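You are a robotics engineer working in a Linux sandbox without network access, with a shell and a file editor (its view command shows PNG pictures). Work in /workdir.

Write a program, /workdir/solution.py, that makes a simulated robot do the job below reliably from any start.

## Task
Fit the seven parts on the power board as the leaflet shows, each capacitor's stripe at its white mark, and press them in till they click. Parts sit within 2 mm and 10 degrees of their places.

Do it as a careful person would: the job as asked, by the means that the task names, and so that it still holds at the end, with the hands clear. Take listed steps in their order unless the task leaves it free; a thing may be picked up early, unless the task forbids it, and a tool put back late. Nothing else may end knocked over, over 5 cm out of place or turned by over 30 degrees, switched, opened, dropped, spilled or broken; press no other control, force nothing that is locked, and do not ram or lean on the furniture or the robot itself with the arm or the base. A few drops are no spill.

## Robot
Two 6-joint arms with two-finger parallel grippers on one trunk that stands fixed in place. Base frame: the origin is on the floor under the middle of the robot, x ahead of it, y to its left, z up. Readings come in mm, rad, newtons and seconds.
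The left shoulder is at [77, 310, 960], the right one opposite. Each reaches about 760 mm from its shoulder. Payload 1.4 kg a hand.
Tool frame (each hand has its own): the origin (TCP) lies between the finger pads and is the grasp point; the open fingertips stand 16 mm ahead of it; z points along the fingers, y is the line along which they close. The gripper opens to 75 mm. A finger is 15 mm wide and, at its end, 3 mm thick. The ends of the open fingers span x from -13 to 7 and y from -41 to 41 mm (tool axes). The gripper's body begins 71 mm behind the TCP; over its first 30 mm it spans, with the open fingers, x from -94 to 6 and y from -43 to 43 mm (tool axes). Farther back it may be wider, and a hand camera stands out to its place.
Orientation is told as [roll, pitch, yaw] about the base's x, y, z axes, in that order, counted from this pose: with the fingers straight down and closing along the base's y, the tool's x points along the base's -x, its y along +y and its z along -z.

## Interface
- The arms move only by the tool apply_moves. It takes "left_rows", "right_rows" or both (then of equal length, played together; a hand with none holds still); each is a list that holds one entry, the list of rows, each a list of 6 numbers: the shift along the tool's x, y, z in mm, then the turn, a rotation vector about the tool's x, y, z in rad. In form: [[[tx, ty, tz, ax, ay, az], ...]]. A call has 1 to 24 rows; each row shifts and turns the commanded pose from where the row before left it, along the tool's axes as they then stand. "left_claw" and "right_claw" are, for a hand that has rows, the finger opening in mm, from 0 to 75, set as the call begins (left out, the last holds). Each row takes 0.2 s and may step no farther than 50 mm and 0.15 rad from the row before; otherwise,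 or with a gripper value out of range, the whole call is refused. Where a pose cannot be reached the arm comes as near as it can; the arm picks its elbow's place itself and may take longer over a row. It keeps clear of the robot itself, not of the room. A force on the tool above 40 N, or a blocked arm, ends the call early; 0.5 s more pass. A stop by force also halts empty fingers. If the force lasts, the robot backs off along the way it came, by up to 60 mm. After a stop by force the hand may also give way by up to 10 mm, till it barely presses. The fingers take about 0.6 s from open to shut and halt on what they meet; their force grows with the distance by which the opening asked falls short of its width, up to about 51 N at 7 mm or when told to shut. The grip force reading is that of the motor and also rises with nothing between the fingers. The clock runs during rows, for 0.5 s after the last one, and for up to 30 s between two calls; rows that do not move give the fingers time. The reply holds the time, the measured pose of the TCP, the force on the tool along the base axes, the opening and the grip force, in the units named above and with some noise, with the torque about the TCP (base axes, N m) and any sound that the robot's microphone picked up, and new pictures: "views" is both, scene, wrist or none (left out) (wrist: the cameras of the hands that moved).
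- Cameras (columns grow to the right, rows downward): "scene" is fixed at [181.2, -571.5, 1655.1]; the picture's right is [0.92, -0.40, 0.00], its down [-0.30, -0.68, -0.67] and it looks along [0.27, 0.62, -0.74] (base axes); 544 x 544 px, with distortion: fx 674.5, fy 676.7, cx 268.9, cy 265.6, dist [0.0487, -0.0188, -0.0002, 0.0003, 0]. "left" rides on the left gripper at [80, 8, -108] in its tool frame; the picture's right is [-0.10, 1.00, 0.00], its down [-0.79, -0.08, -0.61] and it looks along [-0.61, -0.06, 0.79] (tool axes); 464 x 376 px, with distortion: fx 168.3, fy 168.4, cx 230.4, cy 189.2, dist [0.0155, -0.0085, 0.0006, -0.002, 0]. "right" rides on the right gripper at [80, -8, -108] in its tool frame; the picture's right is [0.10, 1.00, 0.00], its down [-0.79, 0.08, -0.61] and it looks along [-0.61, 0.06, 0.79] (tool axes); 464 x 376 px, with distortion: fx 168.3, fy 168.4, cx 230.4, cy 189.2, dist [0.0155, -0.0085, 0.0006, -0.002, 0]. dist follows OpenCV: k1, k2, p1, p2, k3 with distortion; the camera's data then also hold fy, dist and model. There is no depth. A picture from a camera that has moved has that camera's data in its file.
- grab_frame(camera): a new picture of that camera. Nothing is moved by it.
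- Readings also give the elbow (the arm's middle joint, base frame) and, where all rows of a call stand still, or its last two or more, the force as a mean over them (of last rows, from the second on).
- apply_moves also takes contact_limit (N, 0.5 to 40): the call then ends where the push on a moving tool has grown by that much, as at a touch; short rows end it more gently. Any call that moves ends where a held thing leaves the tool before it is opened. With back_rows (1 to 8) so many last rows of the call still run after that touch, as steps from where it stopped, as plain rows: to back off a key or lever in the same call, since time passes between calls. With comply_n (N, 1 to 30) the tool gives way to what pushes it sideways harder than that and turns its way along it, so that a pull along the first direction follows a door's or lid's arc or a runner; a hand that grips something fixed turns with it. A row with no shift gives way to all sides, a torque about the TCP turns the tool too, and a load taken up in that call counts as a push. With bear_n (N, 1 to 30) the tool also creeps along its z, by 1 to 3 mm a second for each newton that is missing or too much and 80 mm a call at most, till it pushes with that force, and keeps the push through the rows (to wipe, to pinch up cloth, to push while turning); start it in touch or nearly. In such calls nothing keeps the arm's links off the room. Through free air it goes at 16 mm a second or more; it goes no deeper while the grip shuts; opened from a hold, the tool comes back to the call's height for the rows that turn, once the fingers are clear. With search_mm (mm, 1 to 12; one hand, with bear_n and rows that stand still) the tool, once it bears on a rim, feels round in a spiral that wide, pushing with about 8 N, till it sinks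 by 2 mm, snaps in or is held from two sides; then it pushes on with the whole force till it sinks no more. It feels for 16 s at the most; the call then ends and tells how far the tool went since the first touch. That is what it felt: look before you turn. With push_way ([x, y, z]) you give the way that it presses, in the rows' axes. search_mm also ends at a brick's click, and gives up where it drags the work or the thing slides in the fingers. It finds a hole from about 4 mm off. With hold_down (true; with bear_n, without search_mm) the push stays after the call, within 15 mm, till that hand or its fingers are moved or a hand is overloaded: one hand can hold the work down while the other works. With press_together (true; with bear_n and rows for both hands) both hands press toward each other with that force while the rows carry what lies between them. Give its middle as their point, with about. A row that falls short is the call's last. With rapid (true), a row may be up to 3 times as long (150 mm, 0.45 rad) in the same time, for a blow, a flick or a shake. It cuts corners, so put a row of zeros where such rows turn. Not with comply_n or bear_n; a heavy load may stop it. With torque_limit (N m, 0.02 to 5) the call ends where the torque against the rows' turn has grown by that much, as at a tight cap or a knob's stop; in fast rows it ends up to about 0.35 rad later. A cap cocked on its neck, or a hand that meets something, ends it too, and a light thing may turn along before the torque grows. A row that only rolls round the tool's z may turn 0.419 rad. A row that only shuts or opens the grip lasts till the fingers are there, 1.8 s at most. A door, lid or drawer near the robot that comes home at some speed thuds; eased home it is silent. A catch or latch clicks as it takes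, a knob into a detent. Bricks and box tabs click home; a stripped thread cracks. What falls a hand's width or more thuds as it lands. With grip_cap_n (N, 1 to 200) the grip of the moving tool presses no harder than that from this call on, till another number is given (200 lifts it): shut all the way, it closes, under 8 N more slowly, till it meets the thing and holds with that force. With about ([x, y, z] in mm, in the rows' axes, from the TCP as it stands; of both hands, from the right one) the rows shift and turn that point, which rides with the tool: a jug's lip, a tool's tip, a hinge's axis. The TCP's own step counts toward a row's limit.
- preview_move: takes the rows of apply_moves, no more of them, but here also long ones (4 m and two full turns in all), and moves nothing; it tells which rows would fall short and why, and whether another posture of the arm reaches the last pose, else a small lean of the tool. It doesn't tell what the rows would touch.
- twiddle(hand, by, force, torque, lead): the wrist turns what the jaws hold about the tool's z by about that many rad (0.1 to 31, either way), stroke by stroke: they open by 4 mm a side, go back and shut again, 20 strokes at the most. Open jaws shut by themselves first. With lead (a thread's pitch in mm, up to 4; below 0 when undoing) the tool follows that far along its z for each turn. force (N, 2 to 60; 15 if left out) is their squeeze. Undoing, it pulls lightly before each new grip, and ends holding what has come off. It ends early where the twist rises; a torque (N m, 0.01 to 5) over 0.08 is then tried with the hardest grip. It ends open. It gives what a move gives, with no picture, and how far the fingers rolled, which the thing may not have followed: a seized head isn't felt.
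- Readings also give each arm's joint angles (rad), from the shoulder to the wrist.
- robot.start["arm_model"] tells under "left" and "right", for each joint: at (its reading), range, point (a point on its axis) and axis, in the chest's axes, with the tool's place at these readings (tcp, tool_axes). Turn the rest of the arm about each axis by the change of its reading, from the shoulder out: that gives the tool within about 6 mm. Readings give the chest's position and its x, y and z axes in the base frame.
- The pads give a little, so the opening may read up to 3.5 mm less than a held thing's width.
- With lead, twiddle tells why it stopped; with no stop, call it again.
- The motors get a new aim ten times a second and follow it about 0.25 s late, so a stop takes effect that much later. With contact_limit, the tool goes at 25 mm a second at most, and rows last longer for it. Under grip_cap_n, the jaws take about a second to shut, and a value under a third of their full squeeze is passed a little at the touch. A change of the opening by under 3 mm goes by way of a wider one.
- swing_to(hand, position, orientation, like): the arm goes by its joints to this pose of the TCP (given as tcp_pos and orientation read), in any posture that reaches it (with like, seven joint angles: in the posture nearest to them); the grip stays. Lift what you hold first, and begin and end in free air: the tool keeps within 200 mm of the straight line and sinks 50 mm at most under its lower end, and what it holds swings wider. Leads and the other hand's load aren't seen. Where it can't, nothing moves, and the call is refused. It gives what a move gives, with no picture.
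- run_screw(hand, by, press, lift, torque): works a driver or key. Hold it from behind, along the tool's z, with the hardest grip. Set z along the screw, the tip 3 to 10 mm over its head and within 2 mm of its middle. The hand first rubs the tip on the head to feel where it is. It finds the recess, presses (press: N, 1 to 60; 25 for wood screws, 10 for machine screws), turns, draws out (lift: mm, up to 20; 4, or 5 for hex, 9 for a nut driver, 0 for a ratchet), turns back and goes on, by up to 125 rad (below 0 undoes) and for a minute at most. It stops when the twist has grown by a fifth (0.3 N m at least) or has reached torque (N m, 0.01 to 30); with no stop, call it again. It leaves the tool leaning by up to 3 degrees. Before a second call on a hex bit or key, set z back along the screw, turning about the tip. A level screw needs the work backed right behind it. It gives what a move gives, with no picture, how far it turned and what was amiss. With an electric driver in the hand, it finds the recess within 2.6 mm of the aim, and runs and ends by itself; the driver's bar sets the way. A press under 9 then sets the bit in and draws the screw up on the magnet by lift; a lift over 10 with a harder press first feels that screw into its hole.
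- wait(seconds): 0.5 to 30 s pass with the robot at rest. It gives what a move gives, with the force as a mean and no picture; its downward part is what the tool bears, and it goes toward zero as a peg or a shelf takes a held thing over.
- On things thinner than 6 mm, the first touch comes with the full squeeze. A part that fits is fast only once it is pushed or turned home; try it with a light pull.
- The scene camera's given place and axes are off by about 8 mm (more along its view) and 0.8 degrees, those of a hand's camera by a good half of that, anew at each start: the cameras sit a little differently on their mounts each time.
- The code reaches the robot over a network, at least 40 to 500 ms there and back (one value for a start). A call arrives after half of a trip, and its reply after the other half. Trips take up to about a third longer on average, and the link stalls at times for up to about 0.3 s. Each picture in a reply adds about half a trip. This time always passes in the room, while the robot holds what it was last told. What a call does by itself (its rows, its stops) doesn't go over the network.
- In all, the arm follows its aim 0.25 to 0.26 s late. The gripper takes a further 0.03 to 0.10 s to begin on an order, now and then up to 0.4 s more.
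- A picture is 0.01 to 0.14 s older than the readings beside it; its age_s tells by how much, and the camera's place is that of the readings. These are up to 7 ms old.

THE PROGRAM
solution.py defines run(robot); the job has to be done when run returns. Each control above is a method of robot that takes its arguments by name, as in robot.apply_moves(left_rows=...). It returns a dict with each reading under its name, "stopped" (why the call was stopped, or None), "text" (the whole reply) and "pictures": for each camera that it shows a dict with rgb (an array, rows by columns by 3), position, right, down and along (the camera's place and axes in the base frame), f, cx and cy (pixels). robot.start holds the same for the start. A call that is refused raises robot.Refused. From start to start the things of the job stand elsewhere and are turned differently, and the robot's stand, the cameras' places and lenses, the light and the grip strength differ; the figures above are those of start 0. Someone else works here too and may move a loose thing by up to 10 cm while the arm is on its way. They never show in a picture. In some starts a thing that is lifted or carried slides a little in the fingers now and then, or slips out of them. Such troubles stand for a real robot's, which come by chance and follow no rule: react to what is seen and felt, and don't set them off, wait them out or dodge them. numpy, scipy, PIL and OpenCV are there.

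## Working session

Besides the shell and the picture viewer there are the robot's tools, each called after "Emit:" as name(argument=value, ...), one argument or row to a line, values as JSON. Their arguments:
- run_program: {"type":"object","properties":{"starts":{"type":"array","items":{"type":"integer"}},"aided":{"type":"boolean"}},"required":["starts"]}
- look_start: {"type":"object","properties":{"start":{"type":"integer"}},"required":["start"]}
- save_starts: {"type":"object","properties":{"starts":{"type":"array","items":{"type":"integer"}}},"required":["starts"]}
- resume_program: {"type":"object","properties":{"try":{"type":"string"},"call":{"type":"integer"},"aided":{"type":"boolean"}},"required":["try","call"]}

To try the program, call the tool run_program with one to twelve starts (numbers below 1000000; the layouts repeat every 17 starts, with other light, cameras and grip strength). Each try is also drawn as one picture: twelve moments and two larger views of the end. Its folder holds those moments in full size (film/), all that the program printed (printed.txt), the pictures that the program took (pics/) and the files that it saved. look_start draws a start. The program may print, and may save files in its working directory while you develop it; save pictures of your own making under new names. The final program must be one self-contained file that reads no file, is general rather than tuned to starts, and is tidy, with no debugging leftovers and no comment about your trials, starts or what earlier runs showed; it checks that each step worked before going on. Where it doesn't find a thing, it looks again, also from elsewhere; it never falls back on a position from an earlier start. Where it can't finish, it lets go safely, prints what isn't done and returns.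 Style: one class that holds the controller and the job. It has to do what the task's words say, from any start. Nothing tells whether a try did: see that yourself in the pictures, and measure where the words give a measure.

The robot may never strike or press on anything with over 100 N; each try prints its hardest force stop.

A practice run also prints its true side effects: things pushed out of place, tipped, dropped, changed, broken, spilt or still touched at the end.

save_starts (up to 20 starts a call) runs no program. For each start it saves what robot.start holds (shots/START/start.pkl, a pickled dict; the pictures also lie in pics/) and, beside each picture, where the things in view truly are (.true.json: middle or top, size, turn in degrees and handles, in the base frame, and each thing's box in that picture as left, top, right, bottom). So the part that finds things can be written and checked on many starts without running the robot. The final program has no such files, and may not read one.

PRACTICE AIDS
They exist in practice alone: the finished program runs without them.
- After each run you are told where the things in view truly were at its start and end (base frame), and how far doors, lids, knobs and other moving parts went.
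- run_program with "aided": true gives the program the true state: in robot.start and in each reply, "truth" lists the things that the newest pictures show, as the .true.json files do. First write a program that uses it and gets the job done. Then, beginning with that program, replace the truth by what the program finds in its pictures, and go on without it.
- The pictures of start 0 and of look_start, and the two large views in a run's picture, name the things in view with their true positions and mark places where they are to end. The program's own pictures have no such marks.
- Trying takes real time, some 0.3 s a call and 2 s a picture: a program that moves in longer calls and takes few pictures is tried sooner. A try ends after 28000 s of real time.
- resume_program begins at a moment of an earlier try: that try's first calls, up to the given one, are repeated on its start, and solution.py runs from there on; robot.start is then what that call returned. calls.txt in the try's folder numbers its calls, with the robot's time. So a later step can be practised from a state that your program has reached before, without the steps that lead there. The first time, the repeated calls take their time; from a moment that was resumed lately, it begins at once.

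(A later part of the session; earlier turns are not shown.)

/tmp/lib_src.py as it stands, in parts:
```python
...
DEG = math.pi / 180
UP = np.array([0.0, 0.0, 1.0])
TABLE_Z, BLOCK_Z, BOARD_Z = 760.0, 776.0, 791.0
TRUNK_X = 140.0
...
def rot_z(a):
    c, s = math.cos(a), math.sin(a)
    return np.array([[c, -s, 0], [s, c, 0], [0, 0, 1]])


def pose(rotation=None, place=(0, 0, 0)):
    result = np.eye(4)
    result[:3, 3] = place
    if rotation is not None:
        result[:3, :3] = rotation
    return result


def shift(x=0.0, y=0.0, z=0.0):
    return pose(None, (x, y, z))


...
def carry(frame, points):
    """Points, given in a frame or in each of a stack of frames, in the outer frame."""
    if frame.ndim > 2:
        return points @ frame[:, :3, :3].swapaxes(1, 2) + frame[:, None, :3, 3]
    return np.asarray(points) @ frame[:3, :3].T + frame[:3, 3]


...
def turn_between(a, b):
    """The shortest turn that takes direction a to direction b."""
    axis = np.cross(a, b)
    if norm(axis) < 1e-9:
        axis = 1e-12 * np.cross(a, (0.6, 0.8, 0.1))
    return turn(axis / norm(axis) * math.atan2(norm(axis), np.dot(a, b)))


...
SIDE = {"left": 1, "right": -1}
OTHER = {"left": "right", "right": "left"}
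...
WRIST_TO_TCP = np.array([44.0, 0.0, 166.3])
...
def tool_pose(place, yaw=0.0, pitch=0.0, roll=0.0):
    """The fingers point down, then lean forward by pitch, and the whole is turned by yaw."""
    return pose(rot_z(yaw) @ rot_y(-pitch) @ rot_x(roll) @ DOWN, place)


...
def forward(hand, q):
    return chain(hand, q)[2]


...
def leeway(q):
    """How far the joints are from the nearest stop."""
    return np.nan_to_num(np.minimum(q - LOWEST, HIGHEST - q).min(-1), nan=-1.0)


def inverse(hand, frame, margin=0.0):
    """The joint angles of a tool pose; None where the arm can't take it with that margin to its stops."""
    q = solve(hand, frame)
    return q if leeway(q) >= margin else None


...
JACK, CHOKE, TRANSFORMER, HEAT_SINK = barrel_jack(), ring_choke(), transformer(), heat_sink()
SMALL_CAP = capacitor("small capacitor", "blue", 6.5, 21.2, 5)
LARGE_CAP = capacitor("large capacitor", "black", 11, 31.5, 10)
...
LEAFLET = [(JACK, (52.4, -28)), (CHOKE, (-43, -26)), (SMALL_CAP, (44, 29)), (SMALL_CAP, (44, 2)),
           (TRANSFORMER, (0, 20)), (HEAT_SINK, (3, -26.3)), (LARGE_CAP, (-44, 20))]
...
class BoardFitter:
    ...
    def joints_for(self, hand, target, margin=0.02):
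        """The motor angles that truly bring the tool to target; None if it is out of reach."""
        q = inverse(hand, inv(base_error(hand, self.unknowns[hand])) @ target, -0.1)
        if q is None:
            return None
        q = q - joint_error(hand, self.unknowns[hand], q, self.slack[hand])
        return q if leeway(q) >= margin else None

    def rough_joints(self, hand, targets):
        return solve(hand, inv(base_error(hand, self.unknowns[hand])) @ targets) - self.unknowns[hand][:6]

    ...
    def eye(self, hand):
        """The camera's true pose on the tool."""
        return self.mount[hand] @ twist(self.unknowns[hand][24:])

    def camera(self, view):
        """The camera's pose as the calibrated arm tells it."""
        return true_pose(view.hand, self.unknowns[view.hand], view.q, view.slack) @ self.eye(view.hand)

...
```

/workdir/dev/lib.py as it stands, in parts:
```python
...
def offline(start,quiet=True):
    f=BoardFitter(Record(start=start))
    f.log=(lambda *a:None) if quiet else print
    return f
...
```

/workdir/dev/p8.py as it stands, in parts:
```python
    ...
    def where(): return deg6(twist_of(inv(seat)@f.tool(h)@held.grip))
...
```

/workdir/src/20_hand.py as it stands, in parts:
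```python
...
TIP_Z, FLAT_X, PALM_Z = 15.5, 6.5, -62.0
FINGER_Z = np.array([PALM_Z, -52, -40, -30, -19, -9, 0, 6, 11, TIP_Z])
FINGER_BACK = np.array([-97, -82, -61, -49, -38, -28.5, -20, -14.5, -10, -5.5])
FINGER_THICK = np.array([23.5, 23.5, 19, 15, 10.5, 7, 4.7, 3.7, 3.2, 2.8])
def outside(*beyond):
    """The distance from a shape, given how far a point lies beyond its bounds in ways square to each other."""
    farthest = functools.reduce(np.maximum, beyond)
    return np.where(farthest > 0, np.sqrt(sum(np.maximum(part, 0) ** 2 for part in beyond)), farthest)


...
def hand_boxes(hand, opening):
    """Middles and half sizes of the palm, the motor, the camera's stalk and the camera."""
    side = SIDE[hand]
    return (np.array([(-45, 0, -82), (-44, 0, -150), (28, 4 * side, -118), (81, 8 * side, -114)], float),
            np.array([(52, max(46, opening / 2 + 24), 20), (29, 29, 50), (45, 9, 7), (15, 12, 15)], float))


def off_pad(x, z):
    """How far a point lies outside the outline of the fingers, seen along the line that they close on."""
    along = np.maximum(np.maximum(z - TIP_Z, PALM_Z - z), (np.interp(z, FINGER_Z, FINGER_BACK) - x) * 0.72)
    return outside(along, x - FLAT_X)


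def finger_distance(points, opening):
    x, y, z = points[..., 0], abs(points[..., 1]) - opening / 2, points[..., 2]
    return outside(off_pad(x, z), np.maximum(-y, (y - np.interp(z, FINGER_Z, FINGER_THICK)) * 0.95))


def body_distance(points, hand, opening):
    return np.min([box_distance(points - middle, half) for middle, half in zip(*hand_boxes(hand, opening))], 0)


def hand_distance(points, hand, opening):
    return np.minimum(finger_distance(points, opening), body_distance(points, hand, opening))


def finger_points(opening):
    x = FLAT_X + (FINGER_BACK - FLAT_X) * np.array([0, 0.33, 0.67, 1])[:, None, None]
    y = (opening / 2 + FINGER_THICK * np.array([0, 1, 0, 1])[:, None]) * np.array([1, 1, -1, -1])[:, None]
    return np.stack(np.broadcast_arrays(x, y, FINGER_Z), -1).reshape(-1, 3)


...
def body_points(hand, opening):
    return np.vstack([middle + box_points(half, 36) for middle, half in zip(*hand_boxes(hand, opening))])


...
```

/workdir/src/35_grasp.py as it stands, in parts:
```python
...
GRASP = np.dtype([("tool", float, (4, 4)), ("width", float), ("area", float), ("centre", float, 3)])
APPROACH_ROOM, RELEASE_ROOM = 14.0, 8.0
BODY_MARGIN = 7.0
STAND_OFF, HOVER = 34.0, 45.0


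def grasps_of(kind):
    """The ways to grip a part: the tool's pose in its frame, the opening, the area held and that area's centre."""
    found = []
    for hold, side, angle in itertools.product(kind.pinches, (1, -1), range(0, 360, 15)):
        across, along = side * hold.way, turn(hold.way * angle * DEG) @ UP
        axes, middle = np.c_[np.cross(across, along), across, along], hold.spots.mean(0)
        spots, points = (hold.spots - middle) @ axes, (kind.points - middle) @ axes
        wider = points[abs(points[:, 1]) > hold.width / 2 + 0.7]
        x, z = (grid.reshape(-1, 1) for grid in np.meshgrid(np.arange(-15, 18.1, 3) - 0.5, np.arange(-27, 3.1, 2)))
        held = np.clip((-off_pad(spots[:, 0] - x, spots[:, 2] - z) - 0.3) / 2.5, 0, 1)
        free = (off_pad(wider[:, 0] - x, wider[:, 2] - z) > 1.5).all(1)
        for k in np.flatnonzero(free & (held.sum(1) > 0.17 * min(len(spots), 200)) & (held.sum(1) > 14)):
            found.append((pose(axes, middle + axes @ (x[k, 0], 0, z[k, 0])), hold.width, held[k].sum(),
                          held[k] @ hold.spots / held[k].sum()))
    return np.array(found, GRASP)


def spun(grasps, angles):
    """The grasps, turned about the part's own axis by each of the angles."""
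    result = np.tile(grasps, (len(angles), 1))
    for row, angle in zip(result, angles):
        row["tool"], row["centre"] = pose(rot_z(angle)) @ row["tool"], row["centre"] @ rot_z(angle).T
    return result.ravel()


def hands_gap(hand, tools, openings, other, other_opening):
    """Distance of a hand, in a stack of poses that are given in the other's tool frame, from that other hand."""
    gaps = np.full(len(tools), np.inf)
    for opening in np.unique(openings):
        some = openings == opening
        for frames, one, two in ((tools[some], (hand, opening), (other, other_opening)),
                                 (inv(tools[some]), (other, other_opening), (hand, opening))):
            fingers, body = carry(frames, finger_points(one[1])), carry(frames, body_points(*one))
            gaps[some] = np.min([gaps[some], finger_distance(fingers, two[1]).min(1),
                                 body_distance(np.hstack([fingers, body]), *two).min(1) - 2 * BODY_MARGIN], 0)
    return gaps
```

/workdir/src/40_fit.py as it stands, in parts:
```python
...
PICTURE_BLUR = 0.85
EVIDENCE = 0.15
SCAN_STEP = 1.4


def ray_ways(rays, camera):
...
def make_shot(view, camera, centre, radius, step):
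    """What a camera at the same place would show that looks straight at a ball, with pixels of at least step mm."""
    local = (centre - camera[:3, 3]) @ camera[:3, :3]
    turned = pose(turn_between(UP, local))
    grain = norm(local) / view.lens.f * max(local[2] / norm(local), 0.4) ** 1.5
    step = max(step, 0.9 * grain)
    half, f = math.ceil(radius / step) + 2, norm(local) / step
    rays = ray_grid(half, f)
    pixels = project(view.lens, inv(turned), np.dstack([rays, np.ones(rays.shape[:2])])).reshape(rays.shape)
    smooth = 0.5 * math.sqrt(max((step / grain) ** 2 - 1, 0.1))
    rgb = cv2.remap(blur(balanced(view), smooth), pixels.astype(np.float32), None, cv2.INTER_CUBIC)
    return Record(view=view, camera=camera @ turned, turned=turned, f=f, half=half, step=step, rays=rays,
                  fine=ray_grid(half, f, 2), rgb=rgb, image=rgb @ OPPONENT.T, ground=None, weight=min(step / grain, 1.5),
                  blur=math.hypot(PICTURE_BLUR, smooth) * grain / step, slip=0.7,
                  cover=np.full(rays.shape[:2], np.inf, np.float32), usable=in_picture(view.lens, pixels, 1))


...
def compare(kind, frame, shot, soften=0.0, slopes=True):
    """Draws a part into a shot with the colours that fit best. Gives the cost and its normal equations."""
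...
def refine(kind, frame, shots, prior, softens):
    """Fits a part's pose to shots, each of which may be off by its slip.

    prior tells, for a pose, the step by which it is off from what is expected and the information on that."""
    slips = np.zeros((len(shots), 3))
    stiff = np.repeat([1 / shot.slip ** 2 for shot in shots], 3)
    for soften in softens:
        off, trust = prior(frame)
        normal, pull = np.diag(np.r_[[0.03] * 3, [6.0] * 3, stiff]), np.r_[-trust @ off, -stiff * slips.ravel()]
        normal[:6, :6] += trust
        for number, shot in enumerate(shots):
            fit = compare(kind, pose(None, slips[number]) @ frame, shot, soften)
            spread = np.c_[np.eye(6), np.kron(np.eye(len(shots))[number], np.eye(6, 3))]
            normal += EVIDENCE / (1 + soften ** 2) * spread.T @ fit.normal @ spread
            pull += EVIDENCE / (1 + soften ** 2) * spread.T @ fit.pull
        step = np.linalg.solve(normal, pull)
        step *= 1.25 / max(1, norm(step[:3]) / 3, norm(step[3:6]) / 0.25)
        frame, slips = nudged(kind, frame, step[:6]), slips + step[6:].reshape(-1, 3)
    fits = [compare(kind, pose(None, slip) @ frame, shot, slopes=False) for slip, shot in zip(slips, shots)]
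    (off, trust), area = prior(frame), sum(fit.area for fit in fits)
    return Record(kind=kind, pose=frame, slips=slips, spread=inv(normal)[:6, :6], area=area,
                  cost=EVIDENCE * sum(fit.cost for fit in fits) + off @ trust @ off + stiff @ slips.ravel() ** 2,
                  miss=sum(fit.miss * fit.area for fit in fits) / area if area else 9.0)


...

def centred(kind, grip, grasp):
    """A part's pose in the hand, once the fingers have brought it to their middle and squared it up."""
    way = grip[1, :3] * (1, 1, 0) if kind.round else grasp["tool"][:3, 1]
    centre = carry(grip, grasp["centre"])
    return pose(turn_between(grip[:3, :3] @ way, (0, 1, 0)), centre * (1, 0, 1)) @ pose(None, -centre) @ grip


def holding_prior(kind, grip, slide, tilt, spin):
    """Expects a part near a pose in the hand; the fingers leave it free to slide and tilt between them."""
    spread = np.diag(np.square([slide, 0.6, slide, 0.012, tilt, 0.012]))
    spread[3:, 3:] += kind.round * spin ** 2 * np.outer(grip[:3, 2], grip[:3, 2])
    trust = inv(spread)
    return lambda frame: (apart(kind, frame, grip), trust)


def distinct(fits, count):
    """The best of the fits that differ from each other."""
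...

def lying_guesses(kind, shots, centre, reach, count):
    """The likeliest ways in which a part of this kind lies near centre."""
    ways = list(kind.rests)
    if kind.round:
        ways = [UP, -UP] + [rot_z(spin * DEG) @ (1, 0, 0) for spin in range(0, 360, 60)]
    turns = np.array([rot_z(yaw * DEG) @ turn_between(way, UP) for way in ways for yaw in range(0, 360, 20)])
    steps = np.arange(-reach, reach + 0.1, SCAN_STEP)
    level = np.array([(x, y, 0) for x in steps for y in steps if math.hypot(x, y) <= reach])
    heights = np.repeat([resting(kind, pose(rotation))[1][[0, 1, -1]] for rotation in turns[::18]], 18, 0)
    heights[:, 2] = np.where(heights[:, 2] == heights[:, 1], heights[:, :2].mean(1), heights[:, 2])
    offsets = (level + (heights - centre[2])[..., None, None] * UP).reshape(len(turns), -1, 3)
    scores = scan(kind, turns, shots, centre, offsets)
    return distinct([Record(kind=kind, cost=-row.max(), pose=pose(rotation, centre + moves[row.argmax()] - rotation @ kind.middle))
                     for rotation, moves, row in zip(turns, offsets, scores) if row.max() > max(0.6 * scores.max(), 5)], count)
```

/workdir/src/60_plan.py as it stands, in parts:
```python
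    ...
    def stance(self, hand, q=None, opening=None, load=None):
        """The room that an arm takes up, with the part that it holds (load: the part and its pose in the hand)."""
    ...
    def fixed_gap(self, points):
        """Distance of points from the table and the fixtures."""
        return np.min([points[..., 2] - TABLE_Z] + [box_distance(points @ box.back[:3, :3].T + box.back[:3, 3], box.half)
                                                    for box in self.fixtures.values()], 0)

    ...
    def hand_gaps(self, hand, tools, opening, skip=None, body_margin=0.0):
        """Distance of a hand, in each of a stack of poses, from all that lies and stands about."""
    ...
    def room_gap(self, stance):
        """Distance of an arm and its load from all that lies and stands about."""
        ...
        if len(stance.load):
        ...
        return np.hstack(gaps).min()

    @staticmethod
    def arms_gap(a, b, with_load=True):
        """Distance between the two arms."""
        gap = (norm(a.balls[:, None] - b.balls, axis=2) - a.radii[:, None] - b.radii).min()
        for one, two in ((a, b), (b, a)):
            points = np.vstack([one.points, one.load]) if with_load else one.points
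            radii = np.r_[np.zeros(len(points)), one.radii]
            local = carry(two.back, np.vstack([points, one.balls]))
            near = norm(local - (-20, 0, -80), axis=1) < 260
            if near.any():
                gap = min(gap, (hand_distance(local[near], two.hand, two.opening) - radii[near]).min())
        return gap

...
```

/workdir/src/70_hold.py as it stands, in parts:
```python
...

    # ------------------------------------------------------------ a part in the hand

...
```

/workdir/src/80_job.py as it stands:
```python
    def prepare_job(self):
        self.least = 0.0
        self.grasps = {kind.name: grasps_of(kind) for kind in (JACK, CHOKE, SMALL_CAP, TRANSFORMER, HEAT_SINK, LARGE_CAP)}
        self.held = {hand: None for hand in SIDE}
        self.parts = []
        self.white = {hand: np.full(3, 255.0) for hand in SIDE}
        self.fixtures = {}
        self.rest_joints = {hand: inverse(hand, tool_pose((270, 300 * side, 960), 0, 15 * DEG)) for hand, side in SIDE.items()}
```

```bash
cd /workdir && cp -r src /tmp/src_0430 && python3 - <<'E'
import re
def sub(path,a,b,n=1):
    s=open(path).read(); assert s.count(a)>=1,(path,a); open(path,'w').write(s.replace(a,b) if n==0 else s.replace(a,b,n))
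# hand shape with a swept thickness
sub('src/20_hand.py','''def finger_distance(points, opening):
    x, y, z = points[..., 0], abs(points[..., 1]) - opening / 2, points[..., 2]
    return outside(off_pad(x, z), np.maximum(-y, (y - np.interp(z, FINGER_Z, FINGER_THICK)) * 0.95))
''','''def pad_share(x, z):
    """How well the fingers hold at a point."""
    return np.clip((-off_pad(x, z) - 0.3) / 2.5, 0, 1)


def finger_distance(points, opening, stroke=0.0):
    """Distance of points from the fingers, with the room that each sweeps when it opens by a further stroke."""
    x, y, z = points[..., 0], abs(points[..., 1]) - opening / 2, points[..., 2]
    return outside(off_pad(x, z), np.maximum(-y, (y - stroke - np.interp(z, FINGER_Z, FINGER_THICK)) * 0.95))
''')
sub('src/20_hand.py','''def finger_points(opening):
    x = FLAT_X + (FINGER_BACK - FLAT_X) * np.array([0, 0.33, 0.67, 1])[:, None, None]
    y = (opening / 2 + FINGER_THICK * np.array([0, 1, 0, 1])[:, None]) * np.array([1, 1, -1, -1])[:, None]
''','''def finger_points(opening, stroke=0.0):
    x = FLAT_X + (FINGER_BACK - FLAT_X) * np.array([0, 0.33, 0.67, 1])[:, None, None]
    y = (opening / 2 + (FINGER_THICK + stroke) * np.array([0, 1, 0, 1])[:, None]) * np.array([1, 1, -1, -1])[:, None]
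''')
s=open('src/35_grasp.py').read()
s=s.replace('held = np.clip((-off_pad(spots[:, 0] - x, spots[:, 2] - z) - 0.3) / 2.5, 0, 1)','held = pad_share(spots[:, 0] - x, spots[:, 2] - z)')
s=s.replace('BODY_MARGIN = 7.0\n','BODY_MARGIN, HANDS_MARGIN = 7.0, 18.0\n')
s=s[:s.index('def hands_gap')]+'''def pinch_of(kind, grip):
    return max(kind.pinches, key=lambda hold: abs(hold.way @ grip[1, :3]))


def grasp_of(kind, grip):
    """The grasp that a part's pose in the hand amounts to."""
    hold = pinch_of(kind, grip)
    x, _, z = carry(grip, hold.spots).T
    held = pad_share(x, z) + 1e-6
    return np.array((inv(grip), hold.width, held.sum(), held @ hold.spots / held.sum()), GRASP)


def centred(kind, grip):
    """A part's pose in the hand, once the fingers have brought it to their middle and squared it up."""
    way, centre = pinch_of(kind, grip).way, grasp_of(kind, grip)["centre"]
    if kind.round:
        way, centre = grip[1, :3] * (1, 1, 0), centre * UP
    way, centre = grip[:3, :3] @ way, carry(grip, centre)
    return pose(turn_between(way, (0, np.sign(way[1]), 0)), centre * (1, 0, 1)) @ pose(None, -centre) @ grip


def followed(kind, tool, old, new):
    """A tool's pose, moved along with a part from old to new; a round part's spin doesn't count."""
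    if kind.round:
        new = pose(turn_between(old[:3, 2], new[:3, 2]) @ old[:3, :3], new[:3, 3])
    return new @ inv(old) @ tool


def passing_costs(hand, give, takes, eye):
    """Rates the other hand's grasps on a part that hand holds by the grasp give; inf where the hands would meet.

    eye is the place of the other hand's camera on its tool: it should see the part, and not against the hand."""
    costs, width = np.full(len(takes), np.inf), round(float(give["width"]))
    for opening in np.unique(takes["width"]):
        some, opening = np.flatnonzero(takes["width"] == opening), round(opening)
        across = inv(give["tool"]) @ takes["tool"][some]
        giving, taking = (hand, width, RELEASE_ROOM / 2), (OTHER[hand], opening, APPROACH_ROOM / 2 - 2)
        tips = finger_points(*taking[1:]).reshape(4, 4, -1, 3)[::3, ::2, -5:].reshape(-1, 3)
        clear = finger_distance(carry(across, tips), *giving[1:]).min(1) > 2.5
        some, across, gaps = some[clear], across[clear], []
        for frames, one, two in ((across, taking, giving), (inv(across), giving, taking)):
            fingers, body = carry(frames, finger_points(*one[1:])), carry(frames, body_points(*one[:2]))
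            gaps += [finger_distance(fingers, *two[1:]),
                     body_distance(np.hstack([fingers[:, ::5], body]), *two[:2]) - HANDS_MARGIN]
        gaps = np.hstack(gaps).min(1)
        centre = carry(inv(give["tool"]), takes["centre"][some])
        ray = centre - carry(across, eye[None])[:, 0]
        sight = centre[:, None] + ray[:, None] * np.r_[-0.7:-0.05:0.05, 0.15:1:0.1][:, None]
        blocked = np.clip(1 - hand_distance(sight, hand, width) / 8, 0, 1)
        costs[some] = (np.where(gaps > 2.5, 9 / np.maximum(gaps, 1), np.inf)
                       + 2 * blocked[:, :13].max(1) + 0.7 * blocked[:, 13:].max(1))
    return costs


'''
open('src/35_grasp.py','w').write(s)
s=open('src/40_fit.py').read()
a=s.index('def centred');b=s.index('def holding_prior')
s=s[:a]+s[b:]
s=s.replace('SCAN_STEP = 1.4\n','SCAN_STEP = 1.4\nSURE = 250.0\n')
s=s.replace('def lying_guesses','''def weigh(part, fits):
    """Gives the best of the fits, and keeps all that come near it as the ways in which the part may be turned."""
    fits = distinct(fits, 6)
    best = fits[0]
    part.ways = [Record(turn=inv(best.pose) @ fit.pose, cost=fit.cost - best.cost)
                 for fit in fits if fit.kind is best.kind and fit.cost < best.cost + SURE]
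    return best


def lined_up(kind, frame, shot, reach):
    """The shift across a shot's line of sight, by up to reach, at which a part fits it best."""
    steps = np.linspace(-reach, reach, 5)
    moves = [shot.camera[:3, :2] @ step for step in itertools.product(steps, steps) if norm(step) < 1.2 * reach]
    return min(moves, key=lambda move: (move @ move) / shot.slip ** 2
               + EVIDENCE * compare(kind, pose(None, move) @ frame, shot, 1.0, slopes=False).cost)


def lying_guesses''')
s=s.replace('''    slips = np.zeros((len(shots), 3))
''','''    slips = np.array([shot.shifted for shot in shots])
''').replace('blur=math.hypot(PICTURE_BLUR, smooth) * grain / step, slip=0.7,','blur=math.hypot(PICTURE_BLUR, smooth) * grain / step, slip=0.7, shifted=np.zeros(3),')
open('src/40_fit.py','w').write(s)
E
cat > src/68_choose.py <<'E'
    # ------------------------------------------------------------ choosing grasps

    def posture_costs(self, hand, tools, far):
        """Rates a stack of tool poses that are reached from the poses far; inf where the arm can't take them."""
        q, before = self.rough_joints(hand, tools), self.rough_joints(hand, far)
        margin, elbow = np.minimum(leeway(q), leeway(before)), np.minimum(q, before)[:, 2]
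        costs = 0.06 / np.maximum(margin, 0.01) + 0.15 / np.maximum(elbow - 0.3, 0.01)
        for failed in self.shunned[hand]:
            costs += 3 * np.exp(-((q - failed) ** 2).sum(1) / 0.2)
        return np.where((margin > 0.09) & (elbow > 0.5), costs, np.inf)

    def grasp_costs(self, hand, frame, grasps, room, back, skip=None):
        """Rates grasps on a part at frame, with the fingers open by room; inf where they can't be taken.

        The tool must also be able to stand back by that shift, or along its own axis if back is a number."""
        tools = frame @ grasps["tool"]
        lean = np.arccos(np.clip(-tools[:, 2, 2], -1, 1))
        costs = self.posture_costs(hand, tools, tools @ shift(z=-back) if np.isscalar(back) else pose(None, back) @ tools)
        tips = carry(tools, np.array([(FLAT_X, 0, TIP_Z), (FINGER_BACK[-1], 0, TIP_Z)]))
        costs[(lean > 57 * DEG) | (self.fixed_gap(tips).min(1) < 1)] = np.inf
        for width in np.unique(grasps["width"][costs < np.inf]):
            some = (costs < np.inf) & (grasps["width"] == width)
            gaps = self.hand_gaps(hand, tools[some], round(width + room), skip, BODY_MARGIN)
            costs[some] += np.where(gaps > 1.2, 3 / np.maximum(gaps, 1), np.inf)
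        return costs + (lean / (45 * DEG)) ** 2 + 40 / grasps["area"]

    def pick_options(self, part, hand):
        """The grasps by which a hand can pick a part up, and their costs."""
        kind, grasps = part.kind, self.grasps[part.kind.name]
        if kind.round and abs(part.pose[2, 2]) > 0.9:
            grasps = spun(grasps, np.arange(0, 180, 22.5) * DEG)
        elif kind.round:
            grasps = spun(grasps, [math.atan2(part.pose[2, 0], -part.pose[2, 1])])
        upward = part.pose[2, :3] @ grasps["tool"][:, :3, :3]
        grasps = grasps[(upward[:, 2] < -0.5) & (abs(upward[:, 1]) < 0.65)]
        costs = self.grasp_costs(hand, part.pose, grasps, APPROACH_ROOM, STAND_OFF, part)
        costs += (grasps["tool"][:, :3, 1] @ part.pose[2, :3] / 0.3) ** 2
        return grasps[costs < np.inf], costs[costs < np.inf]

    def seats(self, part):
        """The poses, in the board's frame, in which a part sits right."""
        return [shift(*part.place) @ pose(rot_z(spin)) for spin in (0, math.pi)[:1 + part.kind.half_turn]]

    def seat_costs(self, part, hand, grasps):
        """Rates grasps for setting a part into the board, for each of its seats."""
        kind, tools = part.kind, grasps["tool"]
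        offset = (grasps["centre"] - kind.tips.mean(0)) * (1, 1, 0)
        lever = norm(np.cross(offset, tools[:, :3, 1]), axis=1)
        extra = (lever / 4) ** 2 + kind.round * (1 + tools[:, 1, 0]) * 0.6
        return np.array([self.grasp_costs(hand, self.board @ seat, grasps, RELEASE_ROOM, HOVER * UP, part) + extra
                         for seat in self.seats(part)])

    def some_of(self, grasps, costs, count):
        """A sample of the grasps that can be taken, with their costs; the cheaper are the likelier."""
        chosen = np.argsort(costs - 0.8 * self.chance.gumbel(size=len(costs)))[:count]
        chosen = chosen[costs[chosen] < np.inf]
        return grasps[chosen], costs[chosen]

    def take_options(self, part, hand, passes, count):
        """Grasps from which a hand gets a part into the board with so many more passes, and their costs."""
        grasps = self.grasps[part.kind.name]
        if part.kind.round:
            grasps = spun(grasps, np.arange(0, 180, 22.5) * DEG)
        if not passes:
            grasps = self.chance.permutation(grasps[grasps["tool"][:, 2, 2] < -0.5])[:4000]
            return self.some_of(grasps, self.seat_costs(part, hand, grasps).min(0), count)
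        grasps, costs = self.some_of(grasps, 40 / grasps["area"] - grasps["tool"][:, 2, 2], 150)
        takes, later = self.take_options(part, OTHER[hand], passes - 1, 120)
        onward = [np.min(later + self.passing_costs(hand, grasp, takes), initial=np.inf) for grasp in grasps]
        return self.some_of(grasps, 40 / grasps["area"] + onward + PASSING, count)

    def passing_costs(self, hand, give, takes):
        return passing_costs(hand, give, takes, self.eye(OTHER[hand])[:3, 3])

    def aloft_costs(self, hand, tools):
        """Rates tool poses for work in the air: low over the table, so that a part that drops doesn't go far."""
        corners = carry(tools, np.vstack([hand_boxes(hand, 0)[0], (0, 0, TIP_Z), -WRIST_TO_TCP]))
        spare = np.minimum(corners[..., 2] - BOARD_Z - 45, corners[..., 0] - TRUNK_X - 15) - (45, 35, 15, 20, 5, 45)
        costs = self.posture_costs(hand, tools, tools @ shift(z=-STAND_OFF)) + (tools[:, 2, 3] - BOARD_Z - 60) / 150
        return np.where(spare.min(1) > 0, costs, np.inf)

    def aloft_poses(self, hand):
        """Tool poses between the robot and the board, turned every way, with their costs."""
        costs = self.aloft_costs(hand, self.aloft)
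        return self.aloft[costs < np.inf], costs[costs < np.inf]

    def meeting(self, hand, poses, across, opening):
        """The best of a hand's poses for meeting the other hand, which is to stand at across from it."""
        tools, costs = poses
        costs = costs + self.aloft_costs(OTHER[hand], tools @ across)
        for k in np.argsort(costs)[:8]:
            aims = [(hand, tools[k])] + [(OTHER[hand], tools[k] @ across @ shift(z=-back)) for back in (0, STAND_OFF)]
            joints = [self.joints_for(*aim) for aim in aims]
            if costs[k] == np.inf or any(q is None for q in joints):
                continue
            giver, *takers = (self.stance(arm, q, opening) for (arm, _), q in zip(aims, joints))
            if (min(self.room_gap(stance) for stance in (giver, *takers)) > 20
                    and min(self.arms_gap(giver, taker, hands=False) for taker in takers) > 30):
                return Record(cost=costs[k], joints=joints[0])
        return None

    def best_pass(self, part, hand, gives, costs, passes):
        """The cheapest plan to pass a part on from one of the grasps gives and into the board; None if there is none."""
        takes, later = self.take_options(part, OTHER[hand], passes - 1, 8000 // max(len(gives), 8))
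        if not len(takes):
            return None
        totals = costs[:, None] + [self.passing_costs(hand, give, takes) for give in gives] + later + PASSING
        poses, plans, tried = self.aloft_poses(hand), [], []
        for flat in np.argsort(totals, None)[:600]:
            give, take, cost = gives[flat // len(takes)], takes[flat % len(takes)], totals.flat[flat]
            if cost == np.inf or len(tried) > 60 or any(plan.cost < cost + 1.5 for plan in plans):
                break
            across = inv(give["tool"]) @ take["tool"]
            if all(norm(across[:3, :3] - old) > 0.3 for old in tried):
                tried.append(across[:3, :3])
                meeting = self.meeting(hand, poses, across, take["width"] + APPROACH_ROOM)
                if meeting:
                    plans.append(Record(cost=cost + meeting.cost, hand=hand, grasp=give, take=take, joints=meeting.joints))
        return min(plans, key=lambda plan: plan.cost, default=None)

    def plan(self, part, options):
        """The cheapest way of a part into the board; options tells for each hand the grasps it may begin with."""
        options, plans = {hand: some for hand, some in options.items() if len(some[0])}, []
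        for hand, (grasps, costs) in options.items():
            totals = costs + self.seat_costs(part, hand, grasps)
            seat, k = np.unravel_index(totals.argmin(), totals.shape)
            plans.append(Record(cost=totals.min(), hand=hand, grasp=grasps[k], take=None, seat=self.seats(part)[seat]))
        for passes in (1, 2):
            for hand, (grasps, costs) in sorted(options.items(), key=lambda option: option[1][1].min()):
                if all(plan.cost > costs.min() + 4 + passes * (PASSING + 4) for plan in plans):
                    plans += filter(None, [self.best_pass(part, hand, *self.some_of(grasps, costs, 70), passes)])
        return min((plan for plan in plans if plan.cost < np.inf), key=lambda plan: plan.cost, default=None)

E
python3 - <<'E'
def sub(path,a,b,n=1):
    s=open(path).read(); assert s.count(a)>=1,(path,a); open(path,'w').write(s.replace(a,b) if n==0 else s.replace(a,b,n))
sub('/workdir/src/35_grasp.py','STAND_OFF, HOVER = 34.0, 45.0\n','STAND_OFF, HOVER = 34.0, 45.0\nPASSING = 1.5\n')
sub('/workdir/src/60_plan.py','''    def arms_gap(a, b, with_load=True):
        """Distance between the two arms."""''','''    def arms_gap(a, b, hands=True):
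        """Distance between the two arms; that between their hands may be left out."""''')
sub('/workdir/src/60_plan.py','''            points = np.vstack([one.points, one.load]) if with_load else one.points
''','''            points = np.vstack([one.points, one.load]) if hands else one.points[:0]
''')
s=open('/workdir/src/70_hold.py').read()
s=s[s.index('    # ------------------------------------------------------------ a part in the hand'):]
open('/workdir/src/70_hold.py','w').write(s)
open('/workdir/src/80_job.py','w').write('''    def prepare_job(self):
        self.chance = np.random.default_rng(0)
        self.grasps = {kind.name: grasps_of(kind) for kind in (JACK, CHOKE, SMALL_CAP, TRANSFORMER, HEAT_SINK, LARGE_CAP)}
        self.held = {hand: None for hand in SIDE}
        self.shunned = {hand: [] for hand in SIDE}
        self.parts = [Record(kind=kind, place=place, pose=None, seated=False) for kind, place in LEAFLET]
        self.white = {hand: np.full(3, 255.0) for hand in SIDE}
        self.fixtures = {}
        self.rest_joints = {hand: inverse(hand, tool_pose((270, 300 * side, 960), 0, 15 * DEG)) for hand, side in SIDE.items()}
        self.aloft = np.tile(np.eye(4), (12000, 1, 1))
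        self.aloft[:, :3, :3] = Rotation.from_quat(self.chance.normal(size=(12000, 4))).as_matrix()
        self.aloft[:, :3, 3] = self.chance.uniform((300, -120, 855), (420, 120, 960), (12000, 3))
''')
E
cat > dev/t50.py <<'E'
from lib import *
TR=json.load(open('truth.json'))
for L in map(int,sys.argv[1:]):
    out,fix,board,unk=pickle.load(open(f'/tmp/fit{L}.pkl','rb'));f=offline(pickle.load(open(f'/workdir/shots/{L}/start.pkl','rb')))
    f.fixtures,f.board,f.unknowns=fix,board,unk
    for name,P,_,_ in out:
        p=next(p for p in f.parts if p.kind.name==name and p.pose is None);p.pose=P
    for p in f.parts:
        if p.pose is None: continue
        t=time.process_time();opt={h:f.pick_options(p,h) for h in SIDE};t1=time.process_time();plan=f.plan(p,opt);t2=time.process_time()
        s=f'{L:2} {p.kind.name[:7]} t{np.degrees(np.arccos(p.pose[2,2])):3.0f} opts {[(len(c),round(float(c.min(initial=99)),1)) for g,c in opt.values()]} {t1-t:.1f}+{t2-t1:.1f}s '
        P=p.pose;p.pose=None
        if plan is None: s+='NO PLAN'
        else:
            h,g=plan.hand,plan.grasp;s+=f'{plan.cost:.1f} {h[0]} lean {np.degrees(np.arccos(-(P@g["tool"])[2,2])):.0f} a{g["area"]:.0f}'
            for k in range(4):
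                G=np.array([grasp_of(p.kind,inv(g['tool']))]);t=time.process_time();pl=f.plan(p,{h:(G,np.zeros(1))})
                if pl is None: s+=' STUCK';break
                if pl.take is None: s+=f' | seat {pl.cost:.1f} lean {np.degrees(np.arccos(-g["tool"][2,2])):.0f}';break
                pc=f.passing_costs(h,g,np.array([pl.take]))[0];T=forward(h,pl.joints)
                h,g=OTHER[h],pl.take;s+=f' > {pl.cost:.1f} pass {pc:.1f} z{T[2,3]:.0f} a{g["area"]:.0f} {time.process_time()-t:.1f}s'
        print(s,flush=True);p.pose=f.board@f.seats(p)[0]
E
cd dev && (OMP_NUM_THREADS=1 timeout 500 python3 t50.py 0 1 2 3 4 5 6 7 8 > /tmp/a2.txt 2>&1 & OMP_NUM_THREADS=1 timeout 500 python3 t50.py 9 10 11 12 13 14 15 16 > /tmp/b2.txt 2>&1; wait); cat /tmp/a2.txt /tmp/b2.txt
```

```text
 0 barrel  t  1 opts [(1, 5.8), (81, 2.0)] 0.1+0.0s 4.0 r lean 1 a54 | seat 2.0 lean 0
 0 ring ch t 96 opts [(84, 2.4), (0, 99.0)] 0.0+0.8s 7.6 l lean 6 a21 > 4.8 pass 0.9 z873 a77 0.2s | seat 1.6 lean 30
 0 small c t179 opts [(220, 1.8), (450, 1.4)] 1.2+0.4s 9.2 r lean 1 a30 > 7.3 pass 1.5 z914 a24 0.1s | seat 2.8 lean 30
 0 small c t  0 opts [(490, 2.0), (2058, 1.5)] 0.9+0.1s 3.4 r lean 15 a44 | seat 1.8 lean 15
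 0 transfo t  0 opts [(677, 0.8), (0, 99.0)] 0.1+0.1s 2.2 l lean 15 a130 | seat 1.3 lean 15
 0 heat si t109 opts [(51, 1.7), (0, 99.0)] 0.0+0.6s 8.3 l lean 20 a36 > 6.1 pass 1.7 z882 a50 0.2s | seat 2.0 lean 15
 0 large c t  0 opts [(395, 1.7), (2824, 1.1)] 1.6+0.2s 3.5 l lean 30 a76 | seat 1.6 lean 30
 1 barrel  t  1 opts [(3, 3.9), (152, 1.6)] 0.1+0.0s 3.3 r lean 1 a54 | seat 1.7 lean 0
 1 ring ch t 96 opts [(34, 2.8), (15, 3.9)] 0.0+0.8s 8.2 l lean 9 a16 > 4.9 pass 1.4 z864 a58 0.3s | seat 1.6 lean 30
 1 small c t  1 opts [(96, 2.6), (2388, 1.4)] 0.8+0.4s 3.1 r lean 1 a54 | seat 1.7 lean 0
 1 small c t 90 opts [(1, 5.5), (16, 2.7)] 0.0+1.4s 15.9 r lean 0 a18 > 13.5 pass 1.7 z956 a18 1.0s > 6.8 pass 2.3 z883 a29 0.3s | seat 2.3 lean 15
 1 transfo t  1 opts [(551, 0.8), (82, 1.9)] 0.2+0.1s 2.2 l lean 14 a130 | seat 1.3 lean 15
 1 heat si t  1 opts [(391, 0.9), (27, 2.4)] 0.1+0.1s 3.1 l lean 16 a72 | seat 2.0 lean 15
 1 large c t  0 opts [(99, 2.3), (3262, 1.0)] 1.8+0.7s 2.5 r lean 15 a74 | seat 1.3 lean 15
 2 barrel  t 14 opts [(11, 2.7), (0, 99.0)] 0.0+0.6s NO PLAN
 2 ring ch t 98 opts [(35, 3.0), (0, 99.0)] 0.0+0.4s 8.5 l lean 7 a16 > 5.0 pass 1.4 z866 a58 0.1s | seat 1.7 lean 30
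 2 small c t  1 opts [(135, 2.6), (2703, 1.3)] 0.8+0.1s 3.9 r lean 14 a46 | seat 2.4 lean 15
 2 small c t  1 opts [(112, 2.7), (2379, 1.4)] 0.7+0.1s 3.5 r lean 14 a44 | seat 1.8 lean 15
 2 transfo t  1 opts [(491, 1.0), (0, 99.0)] 0.1+0.0s 3.7 l lean 45 a110 | seat 1.9 lean 45
 2 large c t  0 opts [(98, 2.3), (3799, 1.0)] 1.1+0.2s 3.4 r lean 30 a76 | seat 1.8 lean 30
 3 barrel  t  2 opts [(0, 99.0), (8, 3.3)] 0.0+0.0s 6.6 r lean 13 a24 | seat 3.4 lean 15
 3 ring ch t 98 opts [(40, 2.5), (0, 99.0)] 0.0+0.5s 8.9 l lean 7 a18 > 4.9 pass 1.2 z863 a58 0.2s | seat 1.7 lean 30
 3 small c t  1 opts [(315, 2.1), (2272, 1.4)] 0.7+0.2s 4.0 r lean 15 a46 | seat 2.4 lean 15
 3 small c t  1 opts [(193, 2.2), (2000, 1.5)] 0.7+0.1s 3.6 r lean 15 a44 | seat 1.9 lean 15
 3 transfo t  0 opts [(744, 0.7), (16, 2.7)] 0.2+0.1s 1.9 l lean 15 a130 | seat 1.0 lean 15
 3 heat si t  1 opts [(546, 0.8), (0, 99.0)] 0.1+0.1s 3.0 l lean 16 a72 | seat 1.9 lean 15
 3 large c t  0 opts [(173, 2.1), (3217, 1.1)] 1.5+0.2s 3.6 r lean 30 a70 | seat 2.1 lean 30
 4 barrel  t  1 opts [(0, 99.0), (24, 2.0)] 0.0+0.0s 5.0 r lean 30 a55 | seat 3.0 lean 30
 4 ring ch t 97 opts [(208, 2.2), (29, 3.4)] 0.1+0.7s 7.4 l lean 7 a21 > 4.6 pass 0.8 z866 a77 0.2s | seat 1.5 lean 30
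 4 small c t  0 opts [(49, 2.8), (2028, 1.5)] 0.6+0.3s 3.3 r lean 15 a44 | seat 1.7 lean 15
 4 small c t  0 opts [(4, 3.6), (1674, 1.6)] 0.5+0.1s 3.3 r lean 0 a54 | seat 1.7 lean 0
 4 transfo t  0 opts [(835, 0.7), (59, 1.5)] 0.2+0.1s 1.8 l lean 15 a130 | seat 1.0 lean 15
 4 heat si t  1 opts [(484, 0.7), (22, 2.4)] 0.2+0.1s 3.0 l lean 1 a106 | seat 2.1 lean 0
 4 large c t  0 opts [(0, 99.0), (2062, 1.3)] 0.5+0.3s 3.0 r lean 15 a74 | seat 1.6 lean 15
 5 barrel  t 36 opts [(7, 3.4), (31, 2.3)] 0.1+0.9s 16.4 r lean 10 a25 > 15.1 pass 3.5 z896 a77 0.8s > 10.2 pass 2.9 z905 a15 0.1s | seat 4.2 lean 30
 5 ring ch t 97 opts [(46, 2.8), (0, 99.0)] 0.0+0.5s 9.0 l lean 8 a16 > 5.6 pass 1.6 z862 a79 0.1s | seat 2.1 lean 45
 5 small c t 90 opts [(25, 3.0), (45, 2.1)] 0.0+0.3s 12.4 r lean 30 a18 > 7.7 pass 2.4 z863 a18 0.2s | seat 3.2 lean 30
 5 small c t 90 opts [(16, 3.2), (144, 2.1)] 0.0+0.4s 10.7 r lean 0 a18 > 7.5 pass 1.8 z874 a22 0.3s | seat 3.2 lean 0
 5 transfo t  1 opts [(621, 0.8), (0, 99.0)] 0.2+0.1s 1.8 l lean 14 a130 | seat 1.0 lean 15
 5 heat si t108 opts [(142, 1.0), (28, 2.0)] 0.1+0.5s 7.6 l lean 18 a41 > 5.9 pass 1.4 z879 a50 0.1s | seat 2.3 lean 30
 5 large c t  1 opts [(792, 1.6), (3645, 1.1)] 0.9+0.3s 3.2 l lean 30 a76 | seat 1.6 lean 30
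 6 barrel  t  1 opts [(0, 99.0), (129, 1.7)] 0.0+0.0s 4.0 r lean 1 a55 | seat 2.4 lean 0
 6 ring ch t  0 opts [(585, 0.8), (0, 99.0)] 0.1+0.1s 1.8 l lean 0 a134 | seat 1.0 lean 0
 6 small c t 90 opts [(19, 2.9), (45, 2.0)] 0.0+0.3s 12.0 l lean 15 a17 > 7.6 pass 1.9 z912 a28 0.1s | seat 2.6 lean 30
 6 small c t  1 opts [(189, 2.6), (2421, 1.4)] 0.5+0.1s 3.4 r lean 14 a46 | seat 1.9 lean 15
 6 transfo t  0 opts [(734, 0.8), (0, 99.0)] 0.1+0.0s 1.9 l lean 15 a130 | seat 1.1 lean 15
 6 heat si t109 opts [(282, 1.2), (0, 99.0)] 0.1+0.5s 7.8 l lean 4 a80 > 6.5 pass 2.1 z877 a50 0.2s | seat 2.1 lean 15
 6 large c t179 opts [(110, 2.3), (2764, 1.1)] 0.7+0.7s 7.5 r lean 1 a42 > 6.1 pass 1.0 z942 a44 0.5s | seat 2.0 lean 30
 7 ring ch t 95 opts [(166, 2.4), (16, 3.6)] 0.1+0.7s 7.7 l lean 5 a21 > 4.8 pass 0.9 z871 a77 0.2s | seat 1.6 lean 30
 7 small c t 90 opts [(3, 5.3), (32, 2.5)] 0.0+1.1s 16.0 r lean 0 a18 > 11.8 pass 2.1 z869 a23 0.8s > 6.5 pass 1.2 z882 a24 0.2s | seat 2.8 lean 30
 7 small c t  0 opts [(673, 2.0), (2265, 1.5)] 0.8+0.4s 3.4 r lean 15 a44 | seat 1.8 lean 15
 7 transfo t  0 opts [(795, 0.7), (57, 1.7)] 0.2+0.1s 1.8 l lean 15 a130 | seat 1.0 lean 15
 7 heat si t  0 opts [(496, 0.7), (5, 3.9)] 0.2+0.1s 3.0 l lean 15 a72 | seat 1.9 lean 15
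 7 large c t  0 opts [(401, 1.7), (3171, 1.1)] 1.6+0.3s 3.4 l lean 30 a76 | seat 1.6 lean 30
 8 barrel  t  1 opts [(0, 99.0), (151, 1.6)] 0.1+0.0s 3.3 r lean 1 a54 | seat 1.7 lean 0
 8 ring ch t  1 opts [(501, 0.9), (113, 1.5)] 0.2+0.1s 1.9 l lean 1 a134 | seat 1.0 lean 0
 8 small c t 90 opts [(0, 99.0), (43, 2.0)] 0.0+0.3s 10.0 r lean 0 a27 > 7.1 pass 1.5 z870 a18 0.2s | seat 3.2 lean 30
 8 small c t  1 opts [(175, 2.4), (2305, 1.4)] 0.8+0.2s 3.0 r lean 1 a54 | seat 1.6 lean 0
 8 transfo t  0 opts [(578, 0.9), (107, 1.7)] 0.2+0.1s 1.9 l lean 15 a130 | seat 1.0 lean 15
 8 heat si t 90 opts [(25, 2.2), (0, 99.0)] 0.0+0.4s 9.2 l lean 15 a42 > 6.6 pass 1.4 z878 a38 0.2s | seat 3.0 lean 15
 8 large c t  0 opts [(160, 2.1), (4049, 1.0)] 1.3+0.6s 2.6 r lean 15 a74 | seat 1.5 lean 15
 9 barrel  t 90 opts [(0, 99.0), (32, 2.3)] 0.0+1.1s 19.2 r lean 1 a14 STUCK
 9 ring ch t  0 opts [(401, 0.9), (17, 3.4)] 0.1+0.0s 3.0 l lean 30 a100 | seat 1.6 lean 30
 9 small c t  0 opts [(242, 2.2), (1915, 1.4)] 0.8+0.1s 4.0 r lean 30 a45 | seat 2.1 lean 30
 9 small c t  0 opts [(362, 2.0), (2429, 1.4)] 0.8+0.3s 3.4 r lean 15 a46 | seat 1.9 lean 15
 9 transfo t  0 opts [(522, 1.0), (0, 99.0)] 0.1+0.0s 3.8 l lean 45 a110 | seat 1.9 lean 45
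 9 heat si t  1 opts [(269, 1.0), (0, 99.0)] 0.1+0.1s 3.8 l lean 31 a75 | seat 2.3 lean 30
 9 large c t  1 opts [(171, 2.2), (3737, 1.0)] 1.4+0.1s 3.6 r lean 31 a70 | seat 2.0 lean 30
10 barrel  t  1 opts [(4, 3.7), (115, 1.7)] 0.0+0.0s 3.6 r lean 1 a54 | seat 1.9 lean 0
10 ring ch t  1 opts [(413, 0.8), (54, 2.5)] 0.1+0.1s 1.7 l lean 1 a134 | seat 0.9 lean 0
10 small c t  1 opts [(227, 2.3), (2489, 1.4)] 0.7+0.2s 3.4 r lean 15 a44 | seat 1.8 lean 15
10 small c t  1 opts [(220, 2.3), (2469, 1.4)] 0.6+0.2s 3.5 r lean 15 a44 | seat 1.7 lean 15
10 transfo t  1 opts [(477, 0.7), (53, 2.0)] 0.2+0.1s 1.8 l lean 1 a155 | seat 1.0 lean 0
10 heat si t 91 opts [(163, 1.6), (0, 99.0)] 0.1+0.4s 8.4 l lean 14 a35 > 6.1 pass 1.1 z913 a48 0.2s | seat 2.3 lean 15
10 large c t 90 opts [(0, 99.0), (88, 1.6)] 0.0+0.6s 8.9 r lean 15 a26 > 5.8 pass 1.7 z868 a40 0.5s | seat 1.9 lean 15
11 barrel  t 92 opts [(0, 99.0), (0, 99.0)] 0.0+0.0s NO PLAN
11 ring ch t 96 opts [(148, 2.5), (15, 3.9)] 0.1+0.7s 7.9 l lean 6 a21 > 4.8 pass 0.8 z871 a77 0.2s | seat 1.7 lean 30
11 small c t  1 opts [(75, 2.7), (1804, 1.5)] 0.7+0.1s 3.9 r lean 14 a46 | seat 2.2 lean 15
11 small c t  1 opts [(5, 3.6), (1464, 1.6)] 0.5+0.1s 3.6 r lean 14 a44 | seat 1.9 lean 15
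11 transfo t  0 opts [(617, 0.8), (0, 99.0)] 0.1+0.1s 2.0 l lean 15 a130 | seat 1.1 lean 15
11 heat si t  0 opts [(393, 0.9), (0, 99.0)] 0.1+0.1s 3.0 l lean 15 a72 | seat 1.9 lean 15
11 large c t  0 opts [(0, 99.0), (1505, 1.4)] 0.3+0.1s 3.7 r lean 30 a70 | seat 2.0 lean 30
12 barrel  t  1 opts [(1, 5.0), (164, 1.5)] 0.1+0.0s 3.4 r lean 1 a54 | seat 1.6 lean 0
12 small c t 91 opts [(1, 5.4), (179, 2.0)] 0.1+0.4s 9.9 r lean 1 a18 > 6.6 pass 1.5 z870 a24 0.2s | seat 2.7 lean 30
12 small c t 90 opts [(0, 99.0), (62, 2.0)] 0.0+1.5s 15.9 r lean 0 a18 > 11.7 pass 2.4 z859 a35 1.0s > 6.9 pass 1.5 z899 a24 0.3s | seat 2.9 lean 30
12 heat si t 85 opts [(163, 1.5), (50, 2.1)] 0.1+0.8s 7.3 l lean 7 a64 > 5.8 pass 1.4 z873 a48 0.2s | seat 2.1 lean 15
12 large c t 90 opts [(0, 99.0), (211, 1.4)] 0.1+0.6s 8.2 r lean 30 a35 > 5.4 pass 1.0 z909 a57 0.4s | seat 1.6 lean 30
13 barrel  t  1 opts [(0, 99.0), (7, 3.5)] 0.0+0.0s 7.2 r lean 46 a34 | seat 3.6 lean 45
13 ring ch t 96 opts [(183, 2.3), (0, 99.0)] 0.1+0.5s 8.0 l lean 9 a22 > 5.2 pass 1.1 z873 a77 0.1s | seat 1.7 lean 30
13 small c t  1 opts [(1, 4.4), (933, 1.7)] 0.3+0.0s 4.1 r lean 30 a45 | seat 2.1 lean 30
13 small c t  0 opts [(69, 2.6), (1597, 1.6)] 0.4+0.1s 3.6 r lean 15 a46 | seat 2.0 lean 15
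13 transfo t  0 opts [(772, 0.7), (0, 99.0)] 0.1+0.1s 1.9 l lean 15 a130 | seat 1.1 lean 15
13 heat si t120 opts [(0, 99.0), (157, 1.7)] 0.0+0.4s 7.9 r lean 19 a66 > 5.8 pass 1.4 z857 a48 0.2s | seat 2.2 lean 15
14 ring ch t 95 opts [(128, 2.8), (9, 4.2)] 0.0+0.6s 7.9 l lean 5 a21 > 4.7 pass 0.9 z870 a77 0.1s | seat 1.5 lean 30
14 small c t 90 opts [(0, 99.0), (11, 3.0)] 0.0+0.2s 13.2 r lean 30 a16 > 8.8 pass 3.2 z865 a24 0.2s | seat 3.3 lean 45
14 small c t 91 opts [(0, 99.0), (30, 2.3)] 0.0+0.3s 10.0 r lean 1 a27 > 7.7 pass 2.4 z871 a24 0.2s | seat 2.9 lean 30
14 heat si t 59 opts [(0, 99.0), (0, 99.0)] 0.0+0.0s NO PLAN
14 large c t 91 opts [(0, 99.0), (263, 1.9)] 0.1+0.6s 8.8 r lean 16 a43 > 5.8 pass 1.3 z861 a29 0.4s | seat 2.2 lean 30
15 barrel  t178 opts [(0, 99.0), (2, 4.0)] 0.0+0.1s 13.1 r lean 43 a39 > 8.6 pass 2.3 z891 a25 0.1s | seat 3.7 lean 30
15 ring ch t  0 opts [(428, 0.8), (17, 3.2)] 0.1+0.1s 2.2 l lean 15 a100 | seat 1.2 lean 15
15 small c t  0 opts [(27, 3.0), (2104, 1.5)] 0.5+0.1s 4.3 r lean 30 a45 | seat 2.3 lean 30
15 small c t 90 opts [(0, 99.0), (4, 4.2)] 0.0+0.6s 17.1 r lean 0 a18 > 13.4 pass 2.9 z895 a29 0.6s > 7.5 pass 1.5 z871 a24 0.1s | seat 3.5 lean 45
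15 transfo t  0 opts [(596, 0.8), (0, 99.0)] 0.1+0.1s 2.6 l lean 30 a130 | seat 1.3 lean 30
15 heat si t 89 opts [(417, 0.9), (0, 99.0)] 0.1+0.0s 5.2 l lean 44 a83 | seat 2.6 lean 45
15 large c t  1 opts [(0, 99.0), (2336, 1.2)] 0.4+0.1s 4.8 r lean 44 a69 | seat 2.8 lean 45
16 barrel  t  1 opts [(0, 99.0), (115, 1.7)] 0.1+0.0s 3.7 r lean 1 a54 | seat 2.0 lean 0
16 ring ch t  1 opts [(440, 1.0), (0, 99.0)] 0.1+0.0s 3.1 l lean 29 a100 | seat 1.6 lean 30
16 small c t  0 opts [(92, 2.6), (2650, 1.4)] 0.6+0.1s 3.8 r lean 15 a46 | seat 2.2 lean 15
16 small c t  1 opts [(69, 2.7), (2407, 1.4)] 0.5+0.1s 3.5 r lean 14 a44 | seat 1.8 lean 15
16 transfo t  0 opts [(425, 1.0), (0, 99.0)] 0.1+0.0s 3.7 l lean 45 a110 | seat 1.9 lean 45
16 heat si t  1 opts [(109, 1.3), (0, 99.0)] 0.0+0.0s 3.9 l lean 31 a75 | seat 2.3 lean 30
16 large c t  0 opts [(19, 2.7), (4014, 1.0)] 0.7+0.2s 3.3 r lean 30 a76 | seat 1.8 lean 30
```

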